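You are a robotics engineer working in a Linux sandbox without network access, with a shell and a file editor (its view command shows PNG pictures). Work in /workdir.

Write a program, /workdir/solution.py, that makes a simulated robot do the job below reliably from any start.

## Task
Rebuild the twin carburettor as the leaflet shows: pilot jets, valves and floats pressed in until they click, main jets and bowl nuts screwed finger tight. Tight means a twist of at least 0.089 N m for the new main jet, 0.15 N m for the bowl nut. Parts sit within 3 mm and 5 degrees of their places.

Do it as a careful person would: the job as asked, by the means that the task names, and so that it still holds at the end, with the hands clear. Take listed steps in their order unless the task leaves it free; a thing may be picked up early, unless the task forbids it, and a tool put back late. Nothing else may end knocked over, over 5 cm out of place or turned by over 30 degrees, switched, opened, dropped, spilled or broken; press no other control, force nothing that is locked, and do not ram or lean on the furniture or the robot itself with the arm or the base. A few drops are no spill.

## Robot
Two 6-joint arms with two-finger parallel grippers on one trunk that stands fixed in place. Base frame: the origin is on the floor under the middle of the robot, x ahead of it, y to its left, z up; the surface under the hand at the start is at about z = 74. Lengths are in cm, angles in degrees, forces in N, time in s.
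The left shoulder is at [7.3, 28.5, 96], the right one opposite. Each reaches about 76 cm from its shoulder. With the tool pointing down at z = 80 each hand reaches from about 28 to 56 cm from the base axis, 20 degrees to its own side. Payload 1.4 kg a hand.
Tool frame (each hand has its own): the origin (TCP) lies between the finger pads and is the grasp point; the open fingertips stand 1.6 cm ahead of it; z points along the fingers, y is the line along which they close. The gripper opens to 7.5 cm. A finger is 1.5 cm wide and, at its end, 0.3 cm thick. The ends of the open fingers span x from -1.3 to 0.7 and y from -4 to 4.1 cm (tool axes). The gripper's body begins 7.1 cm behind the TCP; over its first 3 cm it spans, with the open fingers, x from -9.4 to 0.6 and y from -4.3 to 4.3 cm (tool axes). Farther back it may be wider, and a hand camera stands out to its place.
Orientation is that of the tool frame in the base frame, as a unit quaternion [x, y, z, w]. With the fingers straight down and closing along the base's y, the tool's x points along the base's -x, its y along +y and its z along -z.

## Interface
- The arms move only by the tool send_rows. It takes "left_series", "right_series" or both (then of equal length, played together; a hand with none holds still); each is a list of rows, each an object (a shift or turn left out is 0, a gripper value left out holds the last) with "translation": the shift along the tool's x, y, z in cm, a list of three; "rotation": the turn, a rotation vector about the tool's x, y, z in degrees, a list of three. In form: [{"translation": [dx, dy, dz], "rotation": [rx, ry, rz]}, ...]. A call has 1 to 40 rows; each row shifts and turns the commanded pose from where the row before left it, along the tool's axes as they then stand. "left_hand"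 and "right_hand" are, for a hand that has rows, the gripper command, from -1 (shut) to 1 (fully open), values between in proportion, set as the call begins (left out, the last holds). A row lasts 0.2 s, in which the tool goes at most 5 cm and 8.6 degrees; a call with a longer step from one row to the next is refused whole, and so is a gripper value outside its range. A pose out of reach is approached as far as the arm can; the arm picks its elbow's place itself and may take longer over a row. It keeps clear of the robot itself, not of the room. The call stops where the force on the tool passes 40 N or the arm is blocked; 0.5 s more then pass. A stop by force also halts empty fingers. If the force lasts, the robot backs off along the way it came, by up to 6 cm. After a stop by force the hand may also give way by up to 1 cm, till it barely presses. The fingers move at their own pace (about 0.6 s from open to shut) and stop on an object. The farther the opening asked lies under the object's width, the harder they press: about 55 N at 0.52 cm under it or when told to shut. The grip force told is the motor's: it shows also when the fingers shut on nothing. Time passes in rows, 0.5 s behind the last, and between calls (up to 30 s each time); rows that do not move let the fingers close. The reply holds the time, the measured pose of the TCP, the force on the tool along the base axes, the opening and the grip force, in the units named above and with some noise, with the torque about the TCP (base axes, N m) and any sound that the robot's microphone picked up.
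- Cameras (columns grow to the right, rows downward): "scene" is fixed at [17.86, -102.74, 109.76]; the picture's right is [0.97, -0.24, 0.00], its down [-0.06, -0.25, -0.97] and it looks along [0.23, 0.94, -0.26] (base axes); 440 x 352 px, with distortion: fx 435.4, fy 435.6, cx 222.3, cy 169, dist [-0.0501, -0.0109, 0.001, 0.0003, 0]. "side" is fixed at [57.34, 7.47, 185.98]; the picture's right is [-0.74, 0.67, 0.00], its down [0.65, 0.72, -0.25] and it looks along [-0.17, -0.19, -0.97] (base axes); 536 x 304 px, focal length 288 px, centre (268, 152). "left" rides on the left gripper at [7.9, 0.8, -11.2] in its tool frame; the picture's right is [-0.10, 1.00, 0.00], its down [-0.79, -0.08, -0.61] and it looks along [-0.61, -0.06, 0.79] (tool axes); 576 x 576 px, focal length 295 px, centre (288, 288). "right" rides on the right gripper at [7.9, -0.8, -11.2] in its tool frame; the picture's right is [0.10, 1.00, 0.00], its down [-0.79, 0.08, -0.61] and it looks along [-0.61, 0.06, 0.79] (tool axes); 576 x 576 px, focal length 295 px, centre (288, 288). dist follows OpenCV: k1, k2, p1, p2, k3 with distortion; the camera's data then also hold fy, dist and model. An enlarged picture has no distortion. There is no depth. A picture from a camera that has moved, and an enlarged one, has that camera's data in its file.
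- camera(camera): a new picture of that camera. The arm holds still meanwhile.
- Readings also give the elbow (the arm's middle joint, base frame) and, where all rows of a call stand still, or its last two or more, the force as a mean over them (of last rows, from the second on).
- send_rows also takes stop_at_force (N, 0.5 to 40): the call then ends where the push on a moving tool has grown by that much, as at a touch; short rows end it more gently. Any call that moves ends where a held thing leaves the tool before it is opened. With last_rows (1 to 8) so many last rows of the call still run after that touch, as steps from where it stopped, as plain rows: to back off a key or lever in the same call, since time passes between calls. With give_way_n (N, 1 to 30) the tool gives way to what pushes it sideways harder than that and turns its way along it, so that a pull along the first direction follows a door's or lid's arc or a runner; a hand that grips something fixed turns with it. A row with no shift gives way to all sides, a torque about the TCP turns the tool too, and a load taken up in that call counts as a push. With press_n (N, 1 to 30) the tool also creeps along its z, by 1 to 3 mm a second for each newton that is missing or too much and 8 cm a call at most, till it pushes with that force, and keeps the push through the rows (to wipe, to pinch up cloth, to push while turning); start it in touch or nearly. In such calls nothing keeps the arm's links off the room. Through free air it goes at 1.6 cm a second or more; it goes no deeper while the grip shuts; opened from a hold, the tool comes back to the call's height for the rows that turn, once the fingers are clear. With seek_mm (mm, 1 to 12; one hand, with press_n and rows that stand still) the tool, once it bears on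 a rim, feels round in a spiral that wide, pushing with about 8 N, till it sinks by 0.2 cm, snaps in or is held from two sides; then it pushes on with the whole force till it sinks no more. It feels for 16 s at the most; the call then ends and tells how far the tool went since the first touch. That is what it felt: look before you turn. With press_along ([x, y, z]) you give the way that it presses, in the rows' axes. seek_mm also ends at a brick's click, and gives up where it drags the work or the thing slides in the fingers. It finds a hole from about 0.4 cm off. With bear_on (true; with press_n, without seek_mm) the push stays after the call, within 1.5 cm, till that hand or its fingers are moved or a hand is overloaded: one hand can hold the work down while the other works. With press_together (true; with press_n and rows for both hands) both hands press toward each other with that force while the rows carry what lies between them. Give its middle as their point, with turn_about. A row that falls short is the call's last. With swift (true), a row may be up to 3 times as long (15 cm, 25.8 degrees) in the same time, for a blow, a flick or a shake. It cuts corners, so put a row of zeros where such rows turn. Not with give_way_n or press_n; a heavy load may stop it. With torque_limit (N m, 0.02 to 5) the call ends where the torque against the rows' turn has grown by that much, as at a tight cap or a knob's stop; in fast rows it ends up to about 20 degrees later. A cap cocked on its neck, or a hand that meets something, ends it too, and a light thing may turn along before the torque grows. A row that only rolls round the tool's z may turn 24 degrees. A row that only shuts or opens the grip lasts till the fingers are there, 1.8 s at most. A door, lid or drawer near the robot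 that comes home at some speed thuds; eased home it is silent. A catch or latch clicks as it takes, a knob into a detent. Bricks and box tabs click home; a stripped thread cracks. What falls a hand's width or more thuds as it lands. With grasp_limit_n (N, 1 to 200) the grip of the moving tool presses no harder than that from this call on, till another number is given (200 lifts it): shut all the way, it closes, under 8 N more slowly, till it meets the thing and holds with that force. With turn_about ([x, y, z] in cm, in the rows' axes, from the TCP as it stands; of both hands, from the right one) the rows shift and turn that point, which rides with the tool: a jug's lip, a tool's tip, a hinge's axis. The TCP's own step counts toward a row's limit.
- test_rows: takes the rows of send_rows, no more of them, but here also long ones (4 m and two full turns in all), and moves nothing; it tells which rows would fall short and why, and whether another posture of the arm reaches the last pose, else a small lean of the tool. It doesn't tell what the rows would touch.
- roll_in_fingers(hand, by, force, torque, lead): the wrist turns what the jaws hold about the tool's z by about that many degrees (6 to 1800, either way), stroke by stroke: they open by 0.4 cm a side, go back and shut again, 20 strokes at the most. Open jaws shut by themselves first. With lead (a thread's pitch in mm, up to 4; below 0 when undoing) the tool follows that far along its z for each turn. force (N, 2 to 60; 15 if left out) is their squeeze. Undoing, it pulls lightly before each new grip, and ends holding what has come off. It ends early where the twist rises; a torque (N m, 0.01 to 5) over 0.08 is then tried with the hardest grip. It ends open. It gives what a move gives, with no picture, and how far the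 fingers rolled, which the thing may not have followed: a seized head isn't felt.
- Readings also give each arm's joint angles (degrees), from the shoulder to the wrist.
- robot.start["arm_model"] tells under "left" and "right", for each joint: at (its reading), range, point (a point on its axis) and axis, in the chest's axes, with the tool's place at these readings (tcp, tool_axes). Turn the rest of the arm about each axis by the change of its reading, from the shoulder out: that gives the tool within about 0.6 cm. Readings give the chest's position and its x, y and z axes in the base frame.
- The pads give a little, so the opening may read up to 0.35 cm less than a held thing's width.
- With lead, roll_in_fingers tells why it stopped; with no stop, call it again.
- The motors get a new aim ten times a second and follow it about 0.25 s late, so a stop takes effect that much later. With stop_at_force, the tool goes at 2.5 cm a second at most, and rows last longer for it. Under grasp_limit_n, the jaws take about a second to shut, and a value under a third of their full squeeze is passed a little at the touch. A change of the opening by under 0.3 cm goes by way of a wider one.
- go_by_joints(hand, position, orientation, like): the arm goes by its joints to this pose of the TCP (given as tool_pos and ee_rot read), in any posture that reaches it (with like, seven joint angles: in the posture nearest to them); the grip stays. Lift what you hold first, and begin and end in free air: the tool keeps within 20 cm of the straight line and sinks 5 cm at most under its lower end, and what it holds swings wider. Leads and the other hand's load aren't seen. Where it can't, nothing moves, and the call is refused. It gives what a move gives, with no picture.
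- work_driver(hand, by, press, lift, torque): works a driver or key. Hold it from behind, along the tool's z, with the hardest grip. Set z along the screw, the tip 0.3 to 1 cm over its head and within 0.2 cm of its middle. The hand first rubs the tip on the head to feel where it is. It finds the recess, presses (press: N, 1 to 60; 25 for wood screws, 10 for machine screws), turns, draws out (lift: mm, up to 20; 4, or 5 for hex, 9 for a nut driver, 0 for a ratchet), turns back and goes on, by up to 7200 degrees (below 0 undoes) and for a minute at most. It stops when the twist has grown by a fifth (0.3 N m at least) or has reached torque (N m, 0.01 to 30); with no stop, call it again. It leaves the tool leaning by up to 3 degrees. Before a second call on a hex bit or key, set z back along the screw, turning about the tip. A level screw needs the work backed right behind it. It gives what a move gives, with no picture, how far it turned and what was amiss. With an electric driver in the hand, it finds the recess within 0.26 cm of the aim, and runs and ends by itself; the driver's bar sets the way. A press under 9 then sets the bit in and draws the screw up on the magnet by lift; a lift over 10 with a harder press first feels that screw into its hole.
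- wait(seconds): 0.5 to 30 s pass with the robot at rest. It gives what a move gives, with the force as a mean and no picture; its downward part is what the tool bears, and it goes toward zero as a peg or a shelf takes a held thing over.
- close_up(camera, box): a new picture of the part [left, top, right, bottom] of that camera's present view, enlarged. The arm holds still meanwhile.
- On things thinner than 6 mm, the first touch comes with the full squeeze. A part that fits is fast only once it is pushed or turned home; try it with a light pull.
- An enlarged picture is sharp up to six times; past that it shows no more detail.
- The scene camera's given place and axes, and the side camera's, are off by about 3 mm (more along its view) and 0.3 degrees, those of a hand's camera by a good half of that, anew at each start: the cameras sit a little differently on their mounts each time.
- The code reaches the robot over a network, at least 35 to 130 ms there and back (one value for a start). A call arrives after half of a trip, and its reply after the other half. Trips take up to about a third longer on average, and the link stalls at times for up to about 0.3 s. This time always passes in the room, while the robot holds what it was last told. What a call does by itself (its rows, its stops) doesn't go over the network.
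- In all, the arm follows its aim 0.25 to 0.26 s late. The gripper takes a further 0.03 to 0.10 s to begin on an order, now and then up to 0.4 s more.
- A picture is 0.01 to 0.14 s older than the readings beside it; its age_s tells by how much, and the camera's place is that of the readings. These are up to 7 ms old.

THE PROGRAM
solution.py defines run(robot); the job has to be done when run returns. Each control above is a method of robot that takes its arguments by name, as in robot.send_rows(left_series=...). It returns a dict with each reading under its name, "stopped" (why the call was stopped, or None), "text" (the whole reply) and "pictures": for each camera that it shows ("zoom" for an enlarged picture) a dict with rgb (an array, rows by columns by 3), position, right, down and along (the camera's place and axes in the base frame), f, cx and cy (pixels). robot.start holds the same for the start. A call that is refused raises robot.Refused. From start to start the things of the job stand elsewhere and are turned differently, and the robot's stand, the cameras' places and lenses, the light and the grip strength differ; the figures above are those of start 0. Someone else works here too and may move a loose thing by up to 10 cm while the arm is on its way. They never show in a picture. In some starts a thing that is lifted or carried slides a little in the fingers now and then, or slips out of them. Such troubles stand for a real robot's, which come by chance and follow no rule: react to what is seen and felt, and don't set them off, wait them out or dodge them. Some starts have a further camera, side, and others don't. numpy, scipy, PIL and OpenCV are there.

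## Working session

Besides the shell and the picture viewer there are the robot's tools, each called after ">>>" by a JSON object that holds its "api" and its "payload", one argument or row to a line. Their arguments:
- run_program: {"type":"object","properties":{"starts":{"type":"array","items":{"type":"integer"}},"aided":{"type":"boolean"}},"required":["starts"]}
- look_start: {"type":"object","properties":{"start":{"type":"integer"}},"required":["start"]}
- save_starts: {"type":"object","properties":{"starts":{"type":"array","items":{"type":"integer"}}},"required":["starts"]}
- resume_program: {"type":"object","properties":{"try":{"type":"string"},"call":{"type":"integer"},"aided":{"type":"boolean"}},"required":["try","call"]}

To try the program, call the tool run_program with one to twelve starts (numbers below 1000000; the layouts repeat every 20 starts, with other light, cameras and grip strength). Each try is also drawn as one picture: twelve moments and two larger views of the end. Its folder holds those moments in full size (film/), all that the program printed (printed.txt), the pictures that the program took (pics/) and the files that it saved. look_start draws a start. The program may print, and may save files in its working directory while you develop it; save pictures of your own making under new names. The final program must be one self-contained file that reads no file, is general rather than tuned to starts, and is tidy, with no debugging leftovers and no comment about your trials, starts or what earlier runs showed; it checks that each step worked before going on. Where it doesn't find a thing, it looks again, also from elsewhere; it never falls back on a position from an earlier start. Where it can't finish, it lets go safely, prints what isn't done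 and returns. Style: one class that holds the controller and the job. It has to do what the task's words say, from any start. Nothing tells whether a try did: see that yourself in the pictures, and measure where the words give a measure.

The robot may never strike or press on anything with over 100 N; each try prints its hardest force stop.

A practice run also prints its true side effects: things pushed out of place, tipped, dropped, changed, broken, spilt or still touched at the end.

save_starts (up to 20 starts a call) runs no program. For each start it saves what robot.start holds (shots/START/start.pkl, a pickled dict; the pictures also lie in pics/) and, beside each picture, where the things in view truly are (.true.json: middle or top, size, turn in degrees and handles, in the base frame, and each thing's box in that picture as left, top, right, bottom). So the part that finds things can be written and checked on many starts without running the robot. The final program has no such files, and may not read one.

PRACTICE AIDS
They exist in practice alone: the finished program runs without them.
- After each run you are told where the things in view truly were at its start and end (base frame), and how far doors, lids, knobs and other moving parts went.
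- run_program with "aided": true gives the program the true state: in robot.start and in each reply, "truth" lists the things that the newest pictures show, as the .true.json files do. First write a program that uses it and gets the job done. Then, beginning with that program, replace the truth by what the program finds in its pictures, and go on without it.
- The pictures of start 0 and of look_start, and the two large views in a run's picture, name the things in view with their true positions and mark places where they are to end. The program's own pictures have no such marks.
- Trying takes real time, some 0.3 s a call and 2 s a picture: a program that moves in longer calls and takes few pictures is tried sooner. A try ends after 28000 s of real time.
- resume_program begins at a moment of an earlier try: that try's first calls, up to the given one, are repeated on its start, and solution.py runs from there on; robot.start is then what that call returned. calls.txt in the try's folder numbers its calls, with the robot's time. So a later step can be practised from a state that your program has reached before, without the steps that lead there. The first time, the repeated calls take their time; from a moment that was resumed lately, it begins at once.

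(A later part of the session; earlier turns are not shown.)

```bash
cd /workdir && ls runs | tail -20 && wc -l src/*.py
```

```text
022_start5
022_start7
023_start1
023_start19
023_start2
023_start5
023_start6
023_start8
024_start19
024_start2
024_start8
025_start19
025_start2
026_start1
026_start10
026_start11
026_start12
026_start15
026_start17
026_start6
  217 src/a_geometry.py
  116 src/b_shapes.py
  146 src/c_vision.py
  203 src/d_things.py
   89 src/e_calibration.py
  262 src/f_finding.py
  241 src/g_planning.py
  148 src/h_control.py
  351 src/i_handling.py
  101 src/j_job.py
 1874 total
```

```bash
cd /workdir && for s in 1 6 10 11 12 15 17; do echo "== $s"; grep -E "SETBACK|CRASH|END" runs/026_start$s/log.txt | cut -c1-200; done
```

```text
== 1
1020 t1556 END 16 cpu 77.82 mem 244
== 6
210 t372 SETBACK stopped in row 10 (right hand): the arm was blocked (hand on something outside); the commanded pose is now the measured one
214 t376 SETBACK the float valve is not seen in the hand
225 t398 SETBACK the float valve did not stay where it was put
897 t1371 SETBACK stopped in row 3 (right hand): the held thing left the tool; the commanded pose is now the measured one
CRASH Traceback (most recent call last):
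897 t1371 END 14 cpu 95.08 mem 246
== 10
963 t1450 SETBACK something holds the hand up
968 t1457 SETBACK stopped in row 7 (right hand): the arm was blocked (forearm on something outside); the commanded pose is now the measured one
1033 t1580 SETBACK something holds the hand up
1038 t1587 SETBACK stopped in row 7 (right hand): the arm was blocked (forearm on something outside); the commanded pose is now the measured one
CRASH Traceback (most recent call last):
1038 t1587 END 15 cpu 110.36 mem 428
== 11
219 t375 SETBACK the float valve is not where it was
286 t521 SETBACK the float valve is not where it was
361 t674 SETBACK the float valve is not where it was
430 t814 SETBACK the float valve is not where it was
CRASH Traceback (most recent call last):
430 t814 END 5 cpu 158.62 mem 354
== 12
127 t223 SETBACK the fingers missed the pilot jet
142 t239 SETBACK the fingers missed the pilot jet
217 t384 SETBACK the fingers missed the pilot jet
237 t405 SETBACK the fingers missed the pilot jet
CRASH Traceback (most recent call last):
237 t405 END 2 cpu 58.63 mem 245
== 15
271 t484 SETBACK the float valve is not seen in the hand
640 t1048 SETBACK stopped in row 5 (left hand): the held thing left the tool; the commanded pose is now the measured one
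1092 t1796 SETBACK no bowl nut is to be seen
1269 t2106 END 16 cpu 196.77 mem 441
== 17
351 t663 SETBACK no float valve is to be seen
454 t927 SETBACK stopped in row 3 (right hand): the arm was blocked; the commanded pose is now the measured one
515 t1065 SETBACK the float valve is not where it was
576 t1205 SETBACK the float valve is not where it was
CRASH Traceback (most recent call last):
576 t1205 END 5 cpu 170.0 mem 396
```

```bash
cd /workdir && wc -c src/*.py && cat src/a_geometry.py
```

```text
 7868 src/a_geometry.py
 5606 src/b_shapes.py
 8402 src/c_vision.py
11660 src/d_things.py
 4599 src/e_calibration.py
14659 src/f_finding.py
12821 src/g_planning.py
 8176 src/h_control.py
20374 src/i_handling.py
 4597 src/j_job.py
98762 total
"""Rebuilds the twin carburettor in the leaflet's order.

Lengths are in cm. Poses are 4 x 4 matrices. Angles are in degrees, except joint vectors (radians).
"""
import functools
import itertools
import math
from types import SimpleNamespace as Record

import cv2
import numpy as np
from scipy.fft import fft2, ifft2
from scipy.spatial.transform import Rotation

HANDS = ("left", "right")
BENCH = 74.0
UP = np.array([0.0, 0.0, 1.0])


# ---------------------------------------------------------------- poses

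def shift(x=0.0, y=0.0, z=0.0):
    pose = np.eye(4)
    pose[:3, 3] = x, y, z
    return pose


def turn(axis, degrees):
    i, j = {"x": (1, 2), "y": (2, 0), "z": (0, 1)}[axis]
    c, s = math.cos(math.radians(degrees)), math.sin(math.radians(degrees))
    pose = np.eye(4)
    pose[i, i], pose[i, j], pose[j, i], pose[j, j] = c, -s, s, c
    return pose


def inverse(pose):
    back = np.eye(4)
    back[:3, :3] = pose[:3, :3].T
    back[:3, 3] = -pose[:3, 3] @ pose[:3, :3]
    return back


def apply(pose, points):
    return np.asarray(points, float) @ pose[:3, :3].T + pose[:3, 3]


def length(vectors):
    return np.sqrt(np.sum(np.square(vectors), axis=-1))


def unit(vectors):
    return vectors / (length(vectors)[..., None] + 1e-12)


def wrap(degrees, period=360.0):
    return (degrees + period / 2) % period - period / 2


def heading(vector):
    return math.degrees(math.atan2(vector[1], vector[0]))


def angle(a, b):
    return math.degrees(math.acos(min(1.0, max(-1.0, float(unit(a) @ unit(b))))))


def nudged(pose, step):
    """The pose shifted by step[:3] and turned by the rotation vector step[3:], in its own axes."""
    change = shift(*step[:3])
    change[:3, :3] = cv2.Rodrigues(np.radians(np.asarray(step[3:], float)))[0]
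    return pose @ change


def offset(origin, pose):
    """The step with which nudged() leads from origin to pose."""
    change = inverse(origin) @ pose
    return np.r_[change[:3, 3], Rotation.from_matrix(change[:3, :3]).as_rotvec(degrees=True)]


def alike(one, other, distance, degrees):
    step = offset(one, other)
    return length(step[:3]) < distance and length(step[3:]) < degrees


def blend(start, end, count):
    step = offset(start, end)
    return [nudged(start, step * (i + 1) / count) for i in range(count)]


def raised(pose, height):
    return shift(0, 0, height) @ pose


def spun(pose, about, degrees):
    """The pose turned about the vertical through the origin of about."""
    return shift(*about[:3, 3]) @ turn("z", degrees) @ shift(*-about[:3, 3]) @ pose


def aimed(pose, axis):
    """The pose turned the shortest way so that its z lies along axis."""
    local = unit(axis @ pose[:3, :3])
    return nudged(pose, np.r_[0, 0, 0, unit(np.cross(UP, local)) * angle(UP, local)])


# ---------------------------------------------------------------- arms

ARM_BASE = {"left": np.array([6.0, 30.0, 96.0]), "right": np.array([6.0, -30.0, 96.0])}
LINKS = [((0, 0, 0), "z"), ((2, 0, 0), "y"), ((0, 0, 26.4), "y"), ((24.5, 0, 6), "y"), ((7.4, 0, 0), "z"),
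         ((0, 0, 0), "x")]
FLANGE = shift(16.635, 0, -4.4) @ turn("y", 90)
JOINT_RANGE = np.radians([[-148, 148], [-88, 118], [-72, 85], [-88, 88], [-88, 88], [-118, 118]])
JOINT_PLAY = np.array([-0.105, 0.02, 0, 0.15, 0.15, 0])
JOINT_STIFFNESS = np.array([80, 80, 80, 10, 10, 10])
JOINT_SAG = np.array([0, 0.04, 0.11, 0, 0.3, 0])
JOINT_DRAG = np.array([0.12, 0.06, 0.25, 0.16, 0.17, 0.16])


def joint_frames(hand, joints):
    pose, frames = shift(*ARM_BASE[hand]), []
    for (link, axis), value in zip(LINKS, np.degrees(joints)):
        step = turn(axis, value)
        step[:3, 3] = link
        pose = pose @ step
        frames.append(pose)
    return frames


def forward(hand, joints):
    return joint_frames(hand, joints)[-1] @ FLANGE


def backward(hand, tool):
    """Joint angles for a tool pose; beyond reach the elbow's angle lies outside its range."""
    wrist = tool @ inverse(FLANGE)
    x, y, z = wrist[:3, 3] - ARM_BASE[hand]
    swing = math.atan2(y, x)
    axes = turn("z", -math.degrees(swing)) @ wrist
    slope = math.atan2(-axes[2, 0], axes[0, 0])
    out, up = math.hypot(x, y) - 2 - 7.4 * math.cos(slope), z + 7.4 * math.sin(slope)
    upper, lower = 26.4, math.hypot(24.5, 6)
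    bend = math.acos(min(1.0, max(-1.0, (out ** 2 + up ** 2 - upper ** 2 - lower ** 2) / (2 * upper * lower))))
    shoulder = math.atan2(out, up) - math.atan2(lower * math.sin(bend), upper + lower * math.cos(bend))
    elbow = bend - math.atan2(24.5, 6)
    return np.array([swing, shoulder, elbow, slope - shoulder - elbow, math.asin(min(1.0, max(-1.0, axes[1, 0]))),
                     math.atan2(-axes[1, 2], axes[1, 1])])


def joint_margin(joints):
    return math.degrees(min((joints - JOINT_RANGE[:, 0]).min(), (JOINT_RANGE[:, 1] - joints).min()))


def load_torques(hand, joints, point, force):
    """The joint torques (N m) with which the hand exerts this force (N) at the point."""
    return np.array([frame[:3, "xyz".index(axis)] @ np.cross(point - frame[:3, 3], force) / 100
                     for frame, (_, axis) in zip(joint_frames(hand, joints), LINKS)])


def weight_torques(joints):
    """Torques (N m) of the arm's own weight about the shoulder, the elbow and the first two wrist joints."""
    shoulder, forearm, slope = np.cumsum(joints[1:4])
    wrist = (1.05 + 0.69 * math.cos(joints[4])) * math.cos(slope)
    elbow = wrist + 4.95 * math.cos(forearm) + 1.21 * math.sin(forearm)
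    return np.array([0, elbow + 8.5 * math.sin(shoulder), elbow, wrist,
                     -0.69 * math.sin(joints[4]) * math.sin(slope), 0])


def joint_errors(trim, joints, swing):
    """True minus read joint angles: each joint's offset and sag, and its play taken up by weight or the last swing."""
    torques = weight_torques(joints)
    return np.radians(trim[:6] + JOINT_SAG * torques + JOINT_PLAY * np.r_[swing, np.tanh(torques[1:] / 0.15)])


def dragged(lag, joints, move):
    """How far friction keeps the joints behind their command, once they have been urged on by move."""
    most = np.radians(JOINT_DRAG + abs(weight_torques(joints)) * [0, 0.03, 0, 0, 0, 0])
    return np.clip(lag + move, -most, most)


def stand_error(hand, trim):
    return nudged(shift(*ARM_BASE[hand]), trim[6:12]) @ shift(*-ARM_BASE[hand])


def true_tool(hand, trim, joints, swing):
    return stand_error(hand, trim) @ forward(hand, joints + joint_errors(trim, joints, swing))


def read_joints(hand, trim, tool, swing=0.0):
    """The joint readings at which the tool truly has this pose."""
    joints = backward(hand, inverse(stand_error(hand, trim)) @ tool)
    return joints - joint_errors(trim, joints - np.radians(trim[:6]), swing)


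def pointing(yaw, pitch):
    """Fingers down with the camera behind them, then raised forward by pitch and turned by yaw."""
    return turn("z", yaw) @ turn("y", 180 - pitch)


# ---------------------------------------------------------------- pictures

def camera_pose(picture):
    pose = shift(*picture["position"])
    axes = np.column_stack([picture["right"], picture["down"], picture["along"]])
    pose[:3, :3] = Rotation.from_matrix(axes).as_matrix()
    return pose


def project(view, points):
    local = (np.asarray(points, float) - view.pose[:3, 3]) @ view.pose[:3, :3]
    return view.centre + view.f * local[..., :2] / np.maximum(local[..., 2:], 0.5)


def from_above(view, image, height, corner, size, cell):
    """The image redrawn on a level grid at that height; columns run along x and rows along y."""
    lens = np.array([[view.f, 0, view.centre[0]], [0, view.f, view.centre[1]], [0, 0, 1]])
    grid = np.array([[cell, 0, corner[0]], [0, cell, corner[1]], [0, 0, height], [0, 0, 1]])
    return cv2.warpPerspective(image, lens @ inverse(view.pose)[:3] @ grid, size,
                               flags=cv2.INTER_LINEAR | cv2.WARP_INVERSE_MAP)
```

```bash
cd /workdir && cat src/b_shapes.py src/c_vision.py src/d_things.py
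```

```text
from a_geometry import *


# ---------------------------------------------------------------- shapes

def circle(radius, z, count=32):
    angles = np.arange(count) * 2 * np.pi / count
    return np.column_stack([radius * np.cos(angles), radius * np.sin(angles), np.full(count, z)])


def hexagon(flats, z):
    return circle(flats / math.sqrt(3), z, 6)


def rounded(half_x, half_y, radius, z):
    corners = np.array([[1, 1, 0], [-1, 1, 0], [-1, -1, 0], [1, -1, 0]]) * [half_x - radius, half_y - radius, 0]
    if radius == 0:
        return corners + [0, 0, z]
    arc = circle(radius, z, 24)
    return np.vstack([corner + arc[np.arange(6 * i, 6 * i + 7) % 24] for i, corner in enumerate(corners)])


def loft(rings, at=np.eye(4), seen=True, solid=True):
    """A skin over a stack of level rings, outside upward and then down any bore."""
    return Record(rings=np.array(rings, float), at=at, seen=seen, solid=solid)


def lathe(profile, at=np.eye(4), **kind):
    return loft([circle(radius, z) for radius, z in profile], at, **kind)


def block(xs, ys, zs, at=np.eye(4), radius=0, **kind):
    rings = [rounded((xs[1] - xs[0]) / 2, (ys[1] - ys[0]) / 2, radius, z) for z in zs]
    return loft(rings, at @ shift(sum(xs) / 2, sum(ys) / 2), **kind)


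def loft_edges(piece):
    """Each edge's two ends and the normals of the two faces that meet in it."""
    rings, after = piece.rings, np.roll(piece.rings, -1, axis=1)
    faces = unit(np.cross(after[1:] - rings[:-1], rings[1:] - after[:-1]))
    cap = np.broadcast_to(UP, faces[:1].shape)
    bore = rings[-1, 0, 2] < rings[-2, 0, 2]
    inward = unit(np.cross(UP, after[-1:] - rings[-1:]))
    capped = np.concatenate([-cap, faces, inward if bore else cap])
    around = np.stack([rings, after, capped[:-1], capped[1:]], axis=2)
    upward = np.stack([rings[:-1], rings[1:], np.roll(faces, 1, axis=1), faces], axis=2)
    edges = np.concatenate([around, upward]).reshape(-1, 4, 3) @ piece.at[:3, :3].T
    edges[:, :2] += piece.at[:3, 3]
    return edges


def loft_solids(piece):
    """Convex solids, each as 26 planes (normal, -distance), that fill the loft's rising stretches."""
    sides, solids = circle(1, 0, 24), []
    for low, high in zip(piece.rings[:-1], piece.rings[1:]):
        rise = high[0, 2] - low[0, 2]
        if rise > 0.1:
            near, far = (low @ sides.T).max(0), (high @ sides.T).max(0)
            lean = (far - near) / rise
            walls = np.column_stack([sides[:, :2], -lean, lean * low[0, 2] - near]) / np.hypot(1, lean)[:, None]
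            planes = np.vstack([walls, [0, 0, -1, low[0, 2]], [0, 0, 1, -high[0, 2]]])
            solids.append((planes @ inverse(piece.at), apply(piece.at, np.vstack([low, high]))))
    return solids


def shape_from(edges, solids, spacing):
    """Edge samples for matching pictures, and convex solids for hiding and for clearance."""
    spans = length(edges[:, 1] - edges[:, 0])
    sharp = np.sum(edges[:, 2] * edges[:, 3], axis=1) < 0.9
    marks = np.arange(spacing / 2, spans.sum(), spacing)
    owner = np.searchsorted(np.cumsum(spans), marks)
    tangents = unit(edges[owner, 1] - edges[owner, 0])
    points = edges[owner, 1] - tangents * (np.cumsum(spans)[owner] - marks)[:, None]
    middles = np.array([(corners.min(0) + corners.max(0)) / 2 for _, corners in solids])
    return Record(points=points, tangents=tangents, faces=edges[owner, 2:], sharp=sharp[owner], spacing=spacing,
                  planes=np.array([planes for planes, _ in solids], np.float32), middles=middles,
                  radii=np.array([length(corners - m).max() for (_, corners), m in zip(solids, middles)]),
                  hulls=[corners for _, corners in solids], corners=np.unique(np.round(edges[:, 0], 3), axis=0))


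def make_shape(pieces, spacing):
    edges = np.concatenate([loft_edges(piece) for piece in pieces if piece.seen])
    return shape_from(edges, [solid for piece in pieces if piece.solid for solid in loft_solids(piece)], spacing)


def contour_of(shape):
    return Record(**{**vars(shape), "sharp": np.zeros(len(shape.points), bool)})


def thinned(points, cell):
    return points[np.unique(np.round(points / cell), axis=0, return_index=True)[1]]


def hidden(shape, pose, eye, points, margin=-0.03):
    """Which of the points the shape, grown by margin, hides from the eye."""
    back = inverse(pose)
    eye, points = apply(back, eye), apply(back, points)
    rays, to_middles = unit(points - eye), shape.middles - eye
    ray, solid = np.nonzero(np.sum(to_middles ** 2, axis=1) - (rays @ to_middles.T) ** 2
                            < (shape.radii + margin) ** 2)
    at_eye = (shape.planes @ np.r_[eye, 1].astype(np.float32) - np.float32(margin))[solid]
    rate = (shape.planes[solid, :, :3] @ (points - eye).astype(np.float32)[ray, :, None])[..., 0] + np.float32(1e-9)
    crossing = -at_eye / rate
    enter, leave = np.where(rate < 0, crossing, 0).max(1), np.where(rate > 0, crossing, 1).min(1)
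    return np.bincount(ray[enter < leave], minlength=len(points)) > 0


def clearance(shape, pose, points, limit=2.0):
    """The least distance from the points to the shape, at most limit; negative inside."""
    points = apply(inverse(pose), points)
    gaps = np.sum(points ** 2, axis=1)[:, None] + np.sum(shape.middles ** 2, axis=1) - 2 * points @ shape.middles.T
    point, solid = np.nonzero(gaps < (shape.radii + limit) ** 2)
    if len(point) == 0:
        return limit
    extended = np.column_stack([points, np.ones(len(points))]).astype(np.float32)
    return min(limit, float((shape.planes[solid] @ extended[point, :, None]).max(1).min()))
from b_shapes import *


# ---------------------------------------------------------------- matching shapes to pictures

def outline(shape, pose, view, screens=(), most=500):
    """The shape's edge samples that the view can see: points (own axes), pixels, image normals, length (cm)."""
    eye = view.pose[:3, 3]
    facing = np.einsum("nfi,ni->nf", shape.faces, apply(inverse(pose), eye) - shape.points) > 0
    index = np.nonzero(np.where(shape.sharp, facing.any(1), facing[:, 0] != facing[:, 1]))[0]
    pixels = project(view, apply(pose, shape.points[index]))
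    index = index[((pixels > 4) & (pixels < np.array(view.rgb.shape[1::-1]) - 5)).all(1)]
    stride = max(1, math.ceil(len(index) / most))
    index = index[::stride]
    for screen in [(shape, pose, -0.03), *screens]:
        index = index[~hidden(screen[0], screen[1], eye, apply(pose, shape.points[index]), screen[2])]
    points = shape.points[index]
    pixels = project(view, apply(pose, points))
    along = unit(project(view, apply(pose, points + 0.01 * shape.tangents[index])) - pixels)
    return Record(points=points, pixels=pixels, normals=along[:, ::-1] * [1, -1],
                  length=len(index) * stride * shape.spacing)


def smoothed(view, level):
    """The picture with evened-out contrast, halved in size level times."""
    if level not in view.cache:
        view.cache[level] = cv2.pyrDown(smoothed(view, level - 1)) if level else cv2.GaussianBlur(
            np.log(np.arange(256, dtype=np.float32) + 40)[view.rgb], (0, 0), 0.8)
    return view.cache[level]


def edges_across(view, seen, reach):
    """Offsets (pixels) and strengths (0 to 1) of the picture's edges along each normal of an outline."""
    level = min(3, max(0, math.ceil(math.log2(reach / 8))))
    scale, count = 2 ** level, math.ceil(reach / 2 ** level) + 2
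    steps = np.arange(-count, count + 1)
    spots = (seen.pixels / scale)[:, None] + steps[:, None] * seen.normals[:, None]
    along = (seen.normals[:, ::-1] * [1, -1])[:, None]
    lines = [cv2.remap(smoothed(view, level), (spots + k * along).astype(np.float32), None, cv2.INTER_LINEAR,
                       borderMode=cv2.BORDER_REPLICATE) for k in (-1.5, 0, 1.5)]
    profile = sum(lines) / 3
    slope, sideways = length(profile[:, 2:] - profile[:, :-2]) / 2, length(lines[2] - lines[0])[:, 2:-2] / 3
    before, middle, after = slope[:, :-2], slope[:, 1:-1], slope[:, 2:]
    peak = (middle > before) & (middle >= after) & (sideways < 0.6 * middle)
    fine = 0.5 * (after - before) / np.maximum(2 * middle - before - after, 1e-6)
    return (steps[2:-2] + np.where(peak, fine, 0)) * scale, peak * middle ** 2 / (middle ** 2 + 0.025 ** 2)


def fit(shape, pose, views, spread, reaches, screens=(), prior=None, slack=0.0):
    """Moves the pose until the shape's edges lie on the pictures' edges.

    spread: how far (cm, degrees, own axes) it may be from prior. reaches: how far (cm) to look, round by round.
    slack: how far (cm) each view's own aim may be off. Gives the pose, the share of the outline that lies on
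    edges, the outline's length and the pose's uncertainty.
    """
    prior = pose if prior is None else prior
    stiffness = 1 / np.square(np.r_[spread, np.full(2 * len(views), slack)] + 1e-4)
    aims = np.zeros(2 * len(views))
    result = Record(pose=pose, share=0.0, length=0.0, sigma=np.array(spread, float))
    for reach in reaches:
        terms = []
        for i, view in enumerate(views):
            seen = outline(shape, pose, view, [*screens, *view.screens])
            if len(seen.points) < 8:
                continue
            to_camera = inverse(view.pose) @ pose
            local = apply(to_camera, seen.points)
            zoom = view.f / np.median(local[:, 2])
            pull = np.column_stack([seen.normals, -np.sum(seen.normals * local[:, :2], axis=1) / local[:, 2]])
            pull = (pull * view.f / local[:, 2:]) @ to_camera[:3, :3]
            rates = np.zeros((len(pull), len(stiffness)))
            rates[:, :3], rates[:, 3:6] = pull, np.radians(np.cross(seen.points, pull))
            rates[:, 6 + 2 * i:8 + 2 * i] = seen.normals * zoom
            seen.pixels += aims[2 * i:2 * i + 2] * zoom
            width = max(2.5, reach * zoom)
            terms.append((rates, *edges_across(view, seen, width), width, seen.length))
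        if not terms:
            return result
        state, step = np.r_[offset(prior, pose), aims], np.zeros(len(stiffness))
        for narrow in (0.6, 0.5, 0.4, 0.3, 0.3):
            matrix, vector, on_edges = np.diag(stiffness), -stiffness * state, 0.0
            for rates, offsets, strengths, width, span in terms:
                sigma = max(1.0, narrow * width)
                weights = strengths * np.exp(-0.5 * ((offsets - (rates @ step)[:, None]) / sigma) ** 2)
                best = np.arange(len(weights)), weights.argmax(1)
                weighted = rates.T * weights[best] * min(1.0, 60 / len(rates)) / sigma ** 2
                matrix, vector = matrix + weighted @ rates, vector + weighted @ offsets[best]
                on_edges += span * weights[best].mean()
            step = np.linalg.solve(matrix, vector)
        pose, aims = nudged(pose, step[:6]), aims + step[6:]
        total = sum(term[4] for term in terms)
        result = Record(pose=pose, share=on_edges / total, length=total / len(terms),
                        sigma=np.sqrt(np.diag(np.linalg.inv(matrix)))[:6])
    return result


def edge_directions(image):
    """Per pixel the edge's direction as a complex number of doubled angle, fading where there is none."""
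    across, down = (cv2.Sobel(image, cv2.CV_32F, *order, scale=1 / 8) for order in ((1, 0), (0, 1)))
    xx, yy, xy = ((a * b) @ np.ones(3, np.float32) for a, b in ((across, across), (down, down), (across, down)))
    return (np.dstack([xx - yy, 2 * xy]) / (xx + yy + np.float32(0.04 ** 2))[..., None]).view(np.complex64)[..., 0]


def agreement(shape, pose, view, radius, cell, screens):
    """The outline, with how well its directions agree with the picture's when it is slid across it.

    It is slid by up to radius (cm) in steps of about cell (cm), which are scale pixels long.
    """
    seen = outline(shape, pose, view, [*screens, *view.screens], most=160)
    if len(seen.points) < 8:
        return None
    zoom = view.f / apply(inverse(view.pose), pose[:3, 3])[2]
    level = min(3, max(0, round(math.log2(cell * zoom))))
    seen.scale = 2 ** level
    seen.steps = min(60, math.ceil(radius * zoom / seen.scale))
    if (level, "directions") not in view.cache:
        view.cache[level, "directions"] = np.pad(edge_directions(smoothed(view, level)), 61)
    windows = np.lib.stride_tricks.sliding_window_view(view.cache[level, "directions"], (2 * seen.steps + 1,) * 2)
    columns, rows = np.round(seen.pixels / seen.scale).astype(int).T + 61 - seen.steps
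    wanted = ((seen.normals @ [1, -1j]) ** 2).astype(np.complex64)
    seen.scores = np.tensordot(wanted, windows[rows, columns], 1).real / len(rows)
    return seen


def slid(shape, pose, view, radius, screens):
    """The pose, moved by up to radius (cm) at about its height to where it suits the view best, after its score."""
    seen = agreement(shape, pose, view, radius, shape.spacing, screens)
    if seen is None:
        return 0.0, pose
    pixels = (np.array(cv2.minMaxLoc(seen.scores)[3]) - seen.steps) * seen.scale
    ray = apply(pose, seen.points.mean(0)) - view.pose[:3, 3]
    move = view.pose[:3, :2] @ pixels * (ray @ view.pose[:3, 2]) / view.f
    weighted = ray * [1, 1, 4 + 30 * move @ move]
    move -= ray * (move @ weighted) / (ray @ weighted)
    return seen.scores.max() * math.sqrt(seen.length), shift(*move) @ pose


def match(shape, poses, view, radius, spread, screens, favour=1.05):
    """The best fit within radius (cm) of any of the poses; the first is the expected one and is favoured."""
    if view is None:
        return Record(pose=poses[0], share=0.0, length=0.0)
    first, *rest = (slid(shape, pose, view, radius, screens) for pose in poses)
    fits = [fit(shape, start, [view], spread, np.geomspace(reach, 0.5, 5) * shape.spacing, screens)
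            for _, start in [first, *sorted(rest, key=lambda item: -item[0])[:2]] for reach in (2.5, 5)]
    return fits[np.argmax([found.share * math.sqrt(found.length) * (favour if i < 2 else 1)
                           for i, found in enumerate(fits)])]
from c_vision import *


# ---------------------------------------------------------------- the things of the job

RIM = 10.8
RACK = 3.4
CHAMBERS = (shift(-5.5, 0, RIM), shift(5.5, 0, RIM))
SIDES = (-1, 1)


def frame_pieces(low, high, at=np.eye(4)):
    """The rounded frame that a chamber's wall and a gasket have in common."""
    pieces = [loft([rounded(3.3, 4.2, 0.91, low), rounded(3.3, 4.2, 0.91, high), rounded(2.6, 3.5, 0.53, high),
                    rounded(2.6, 3.5, 0.53, low)], at, solid=False)]
    for half in (at, at @ turn("z", 180)):
        pieces += [block((2.6, 3.3), (-3.5, 3.5), (low, high), half, seen=False),
                   block((-2.6, 2.6), (3.5, 4.2), (low, high), half, seen=False)]
    return pieces


def ear_pieces(height):
    return [lathe([(0.65, 0), (0.65, height), (0.31, height), (0.31, 0)], shift(0, 4.65 * side)) for side in SIDES]


def chamber_pieces(at):
    pieces = frame_pieces(-0.8, 0, at) + [
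        lathe([(0.635, -0.8), (0.635, 1.55), (0.585, 1.6), (0.505, 1.6), (0.395, 1.5)], at),
        lathe([(0.525, -0.8), (0.525, 0.6), (0.375, 0.6), (0.255, 0.5)], at @ shift(0, -1.8)),
        lathe([(0.685, -0.8), (0.685, 0), (0.525, 0), (0.415, -0.1)], at @ shift(0, 1.7)),
        block((-3.2, 3.2), (-4.1, 4.1), (-1.2, -0.8), at, 0.9, seen=False)]
    for side in SIDES:
        dowel, fork = at @ shift(0, 4.65 * side), at @ shift(0.95 * side, 3)
        pieces += [lathe([(0.65, -0.78), (0.65, -0.05), (0.6, 0), (0.25, 0), (0.25, 0.945), (0.1, 1.1)], dowel),
                   block((-0.2, 0.2), (-0.375, 0.375), (-0.8, 0.98), fork),
                   block((-0.2, 0.2), (-0.375, -0.335), (0.98, 1.5), fork),
                   block((-0.2, 0.2), (0.335, 0.375), (0.98, 1.5), fork)]
    return pieces


def body_pieces():
    pieces = [block((-11.2, 11.2), (-7, 5.4), (0, 1.2)), block((-9, 9), (-4.5, 3), (4.5, 8), seen=False)]
    for side in SIDES:
        pieces += [lathe([(4.5, 1.2), (4.5, 2.5), (3, 4.2), (3.2, 9.6)], shift(5.5 * side), seen=False),
                   lathe([(2.5, -5.3), (3, 5.4)], shift(5.5 * side, 0, 6.5) @ turn("x", -90), seen=False)]
    return pieces


def float_pieces():
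    rings = [rounded(0.66 - inset, 2.38 - inset, 0.51 - inset, z)
             for inset, z in ((0.175, 0), (0, 0.175), (0, 2.195), (0.175, 2.37))]
    return [loft(rings, shift(1.695 * side, -0.26)) for side in SIDES] + [
        block((-1.19, 1.19), (1.22, 2.07), (1.85, 2.07)), block((-0.6, 0.6), (2.07, 3.21), (1.87, 2.07)),
        lathe([(0.12, -1.18), (0.12, 1.18)], shift(0, 3, 1.98) @ turn("y", 90))]


def bowl_pieces():
    return ear_pieces(0.4) + [
        loft([rounded(3.3, 4.2, 0.91, 0), rounded(3.3, 4.2, 0.91, 0.4), rounded(2.8, 3.7, 0.65, 0.4),
              *(rounded(2.8 - inset, 3.7 - inset, 0.65 - inset, z)
                for inset, z in ((0, 2.8), (0.04, 2.93), (0.13, 3.04), (0.28, 3.1)))]),
        lathe([(1.31, 3.1), (1.31, 3.5), (1.02, 3.5), (0.93, 3.41)]),
        block((-0.08, 0.08), (1.3, 3.05), (3.1, 3.3)), block((-0.08, 0.08), (-3.05, -1.3), (3.1, 3.3))]


def tray_pieces():
    return [block((-10, 10), (-12, 12), (0, 0.8)), block((-9, 9), (-11.2, -8.4), (0.8, 3.4)),
            lathe([(0.55, 0.8), (0.55, 2.1), (0.45, 2.2)], shift(5, -3.8)),
            *(block((0.8, 9.2), (y - 0.4, y + 0.4), (0.8, 1.8)) for y in (3.1, 8.5)),
            *(lathe([(radius, 3.39), (radius, 3.4)], shift(x, -9.8))
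              for x, radius in ((-6.6, 0.41), (2.2, 0.27), (6.6, 0.42)))]


def finger_pieces(opening, levels):
    """levels: each a z of the tool with the finger's back and front edge and its inner and outer face there."""
    return [loft([rounded((front - back) / 2, (outer - inner) / 2, 0, z)
                  + [(front + back) / 2, side * (opening + inner + outer) / 2, 0]
                  for z, back, front, inner, outer in levels]) for side in SIDES]


def hand_shape(opening):
    """The space that the gripper, the wrist and the camera take up."""
    reach = max(4.4, opening / 2 + 2.5)
    fingers = finger_pieces(opening, ((-6.2, -9.4, 0.7, 0.3, 2.4), (-5.1, -9.4, 0.7, 0.25, 2.4),
                                      (-3.5, -5.5, 0.7, 0.18, 1.5), (-2, -3.85, 0.7, 0.1, 1.0),
                                      (-0.42, -2.22, 0.7, 0.02, 0.62), (1.1, -0.8, 0.7, 0, 0.36),
                                      (1.6, -0.38, 0.63, 0, 0.27)))
    shape = make_shape(fingers + [
        block((-9.4, 0.7), (-reach, reach), (-8.3, -6.2)), lathe([(3, -20), (3, -8.3)], shift(-4.4)),
        block((-1.5, 8.5), (-1, 1), (-13, -12)), block((8.3, 10.5), (-2, 2), (-13.8, -11.4))], 0.15)
    tip = shape.points[:, 2] > -0.4
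    shape.cloud = np.vstack([shape.corners[shape.corners[:, 2] > -7], shape.corners[shape.corners[:, 0] > 8],
                             shape.points[tip], thinned(shape.points[~tip], 2.2)])
    return shape


def fingertips(opening):
    shape = make_shape(finger_pieces(opening, ((-2, -3.85, 0.7, 0.2, 0.94), (-0.42, -2.22, 0.7, 0.02, 0.51),
                                               (1.4, -0.45, 0.7, -0.01, 0.19), (1.6, -0.1, 0.55, 0.03, 0.19))), 0.04)
    tip = shape.points[:, 2] > -0.3
    shape.points, shape.tangents, shape.faces = shape.points[tip], shape.tangents[tip], shape.faces[tip]
    return contour_of(shape)


def make_kind(name, pieces, spacing, **traits):
    """A kind of thing, with its origin at its foot. The traits of a part are:

    seat: its place in a chamber. period: the turn after which it looks the same (0 if round).
    holds: where the pads may take it, each with the turn of the hand and the width there.
    makeshifts: heights and widths of further holds that only serve to move it about.
    squeeze: the grip (N). release: how far the fingers may open in the chamber.
    graze: how far the hand's outline, which is drawn generously, may overlap the chamber's at the seat.
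    pins: the points that have to meet the chamber's holes, dowels or forks. entry: how far over its seat they first do.
    sink: how far it has to go on from there to count as entered. outlook: how wide a picture shows its seat's setting.
    push: the most that may be needed to click it in (N). twist: the torque that screws it tight, with a margin (N m).
    thread: how far over its seat the thread begins.
    lying: the height of its foot and its lean when it is on its side. hole: its place in a board's rack.
    """
    shape = make_shape(pieces, spacing)
    low, high = shape.corners.min(0), shape.corners.max(0)
    cloud = np.vstack([thinned(shape.corners, 2 * spacing), thinned(shape.points[shape.sharp], 4 * spacing)])
    usual = {"seat": None, "period": 0, "makeshifts": [], "squeeze": 30, "release": 0.8, "graze": 0.15,
             "pins": [(0, 0, 0)], "sink": 0.4, "outlook": 8, "push": 0, "twist": 0, "thread": 0, "lying": None, "hole": None}
    return Record(name=name, pieces=pieces, shape=shape, contour=contour_of(shape), cloud=cloud,
                  middle=(low + high) / 2, height=high[2], size=length(high - low), **{**usual, **traits})


TUBE = make_kind("emulsion tube", [lathe([
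    (0.26, 0), (0.375, 0.12), (0.375, 2.3), (0.55, 2.3), (0.55, 2.44), (0.52, 2.47), (0.55, 2.5), (0.55, 3.155),
    (0.52, 3.2), (0.375, 3.2), (0.275, 3.1)])], 0.04,
    seat=shift(0, 0, -0.7), holds=[((0, 0, 2.75), 0, 1.1)], makeshifts=[(0.4, 0.75), (1.4, 0.75), (3.2, 1.1)],
    release=0.3, entry=2.3, lying=(0.37, 85.6), hole=(-6.6, -9.8, RACK))
PILOT = make_kind("pilot jet", [lathe([
    (0.14, 0), (0.24, 0.1), (0.24, 1.2), (0.382, 1.2), (0.422, 1.24), (0.422, 2.155), (0.382, 2.2), (0.075, 2.2),
    (0.075, 2.19)]), lathe([(0.26, 0.89), (0.26, 1.05)])], 0.04,
    seat=shift(0, -1.8, -0.6), holds=[((0, 0, 1.78), 0, 0.84)], makeshifts=[(0.4, 0.5), (2.15, 0.84)],
    release=0.3, entry=1.2, push=16, lying=(0.42, 90), hole=(2.2, -9.8, RACK))
VALVE = make_kind("float valve", [lathe([
    (0.28, 0), (0.4, 0.12), (0.4, 0.78), (0.46, 0.78), (0.5, 0.82), (0.5, 1.54), (0.46, 1.58), (0.16, 1.58),
    (0.16, 1.68), (0.1, 1.74)]), lathe([(0.415, 0.36), (0.415, 0.56)])], 0.04,
    seat=shift(0, 1.7, -0.78), holds=[((x, 0, 1.52), 0, 1.0) for x in (0, -0.13, 0.13)],
    makeshifts=[(0.12, 0.82), (1.15, 1.0), (1.65, 1.0)],
    release=0.14, graze=0.01, entry=0.78, sink=-0.1, push=22, lying=(0.5, 90), hole=(6.6, -9.8, RACK))
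MAIN = make_kind("main jet", [
    lathe([(0.17, 0), (0.25, 0.08), (0.25, 0.6)]), lathe([(0.08, 1.49), (0.08, 1.5)]),
    loft([hexagon(0.78, 0.6), hexagon(0.9, 0.66), hexagon(0.9, 1.44), hexagon(0.78, 1.5)])], 0.04,
    seat=shift(0, 0, 1.9), period=60, holds=[((0, 0, 1.12), 0, 0.9)], makeshifts=[(0.1, 0.5), (1.5, 0.9)],
    entry=0.6, sink=0.2, twist=0.18, thread=0.24, lying=(0.45, 90), hole=(-2.2, -9.8, RACK))
FLOAT = make_kind(
    "float", float_pieces(), 0.1, seat=shift(0, 0, -0.75), period=360,
    holds=[((0, 1.0, 1.4), 90 * side, 4.7) for side in SIDES], pins=[(0.95 * side, 3, 1.98) for side in SIDES],
    entry=0.75, sink=0.2, outlook=14, push=13)
GASKET = make_kind(
    "gasket", frame_pieces(0, 0.2) + ear_pieces(0.2), 0.1, seat=shift(), period=180, holds=[((0, 0, 0.15), 90, 6.6)],
    squeeze=6, pins=[(0, 4.65 * side, 0) for side in SIDES], entry=1.65, sink=1.25, outlook=16)
BOWL = make_kind(
    "bowl", bowl_pieces(), 0.12, seat=shift(0, 0, 0.2), period=180, holds=[((0, 0, 1.8), 90, 5.6)],
    pins=[(0, 4.65 * side, 0) for side in SIDES], entry=1.45, sink=1.0, outlook=40)
NUT = make_kind("bowl nut", [
    lathe([(0.85, 0), (0.9, 0.05), (0.9, 2.77), (1.25, 2.77), (1.25, 2.89), (1.21, 2.93)]),
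    lathe([(0.74, 0), (0.74, 0.01)]), loft([hexagon(1.7, 2.93), hexagon(1.7, 3.86), hexagon(1.58, 3.93)])], 0.06,
    seat=shift(0, 0, 0.93), period=60, holds=[((0, 0, 3.45), 0, 1.7)], makeshifts=[(0.6, 1.8), (1.6, 1.8)],
    entry=2.77, outlook=16, twist=0.3, thread=0.46, lying=(0.89, 82.7))
LEAFLET_ORDER = (TUBE, PILOT, VALVE, MAIN, FLOAT, GASKET, BOWL, NUT)

CHAMBER_PIECES = [piece for at in CHAMBERS for piece in chamber_pieces(at)]
CARB = make_kind("carburettor", CHAMBER_PIECES + body_pieces(), 0.1, period=360)
TRAY = make_kind("parts board", tray_pieces(), 0.3, period=360)
LEAFLET = make_kind("leaflet", [block((0, 0.2), (-21, 21), (0, 30), shift(0, 0, 0.2) @ turn("y", 30))], 0.3, period=360)
STAND = make_kind("robot's stand", [block((-12, 16), (-43, 43), (83, 89))], 0.5)


def lies(kind, pose):
    return kind.lying is not None and abs(pose[2, 2]) < 0.7


def on_its_side(kind):
    return shift(-kind.height / 2, 0, kind.lying[0]) @ turn("y", kind.lying[1])


def squared(kind, pose):
    """The pose of a part that lies, rolled so that its x points down: the fingers will roll it as they need."""
    return pose @ turn("z", heading(-pose[2, :2])) if lies(kind, pose) else pose


def twisted_like(kind, pose, other):
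    """The pose, turned about its axis as near to the other as will do just as well for that kind."""
    twist = heading((inverse(pose) @ aimed(other, pose[:3, 2]))[:3, 0])
    return pose @ turn("z", twist - wrap(twist, kind.period) if kind.period >= 180 else twist)


def looks(kind, pose):
    """The edges to look for: on a turned part that lies, the shine runs lengthwise and drowns the creases."""
    return kind.contour if lies(kind, pose) else kind.shape


@functools.lru_cache(maxsize=2)
def assembly(seated):
    """The chambers with their large parts, given as pairs of a name and a chamber."""
    return make_shape(CHAMBER_PIECES + [
        loft(piece.rings, CHAMBERS[chamber] @ kind.seat @ piece.at, piece.seen, piece.solid)
        for kind in LEAFLET_ORDER for chamber in (0, 1) if (kind.name, chamber) in seated for piece in kind.pieces], 0.08)
```

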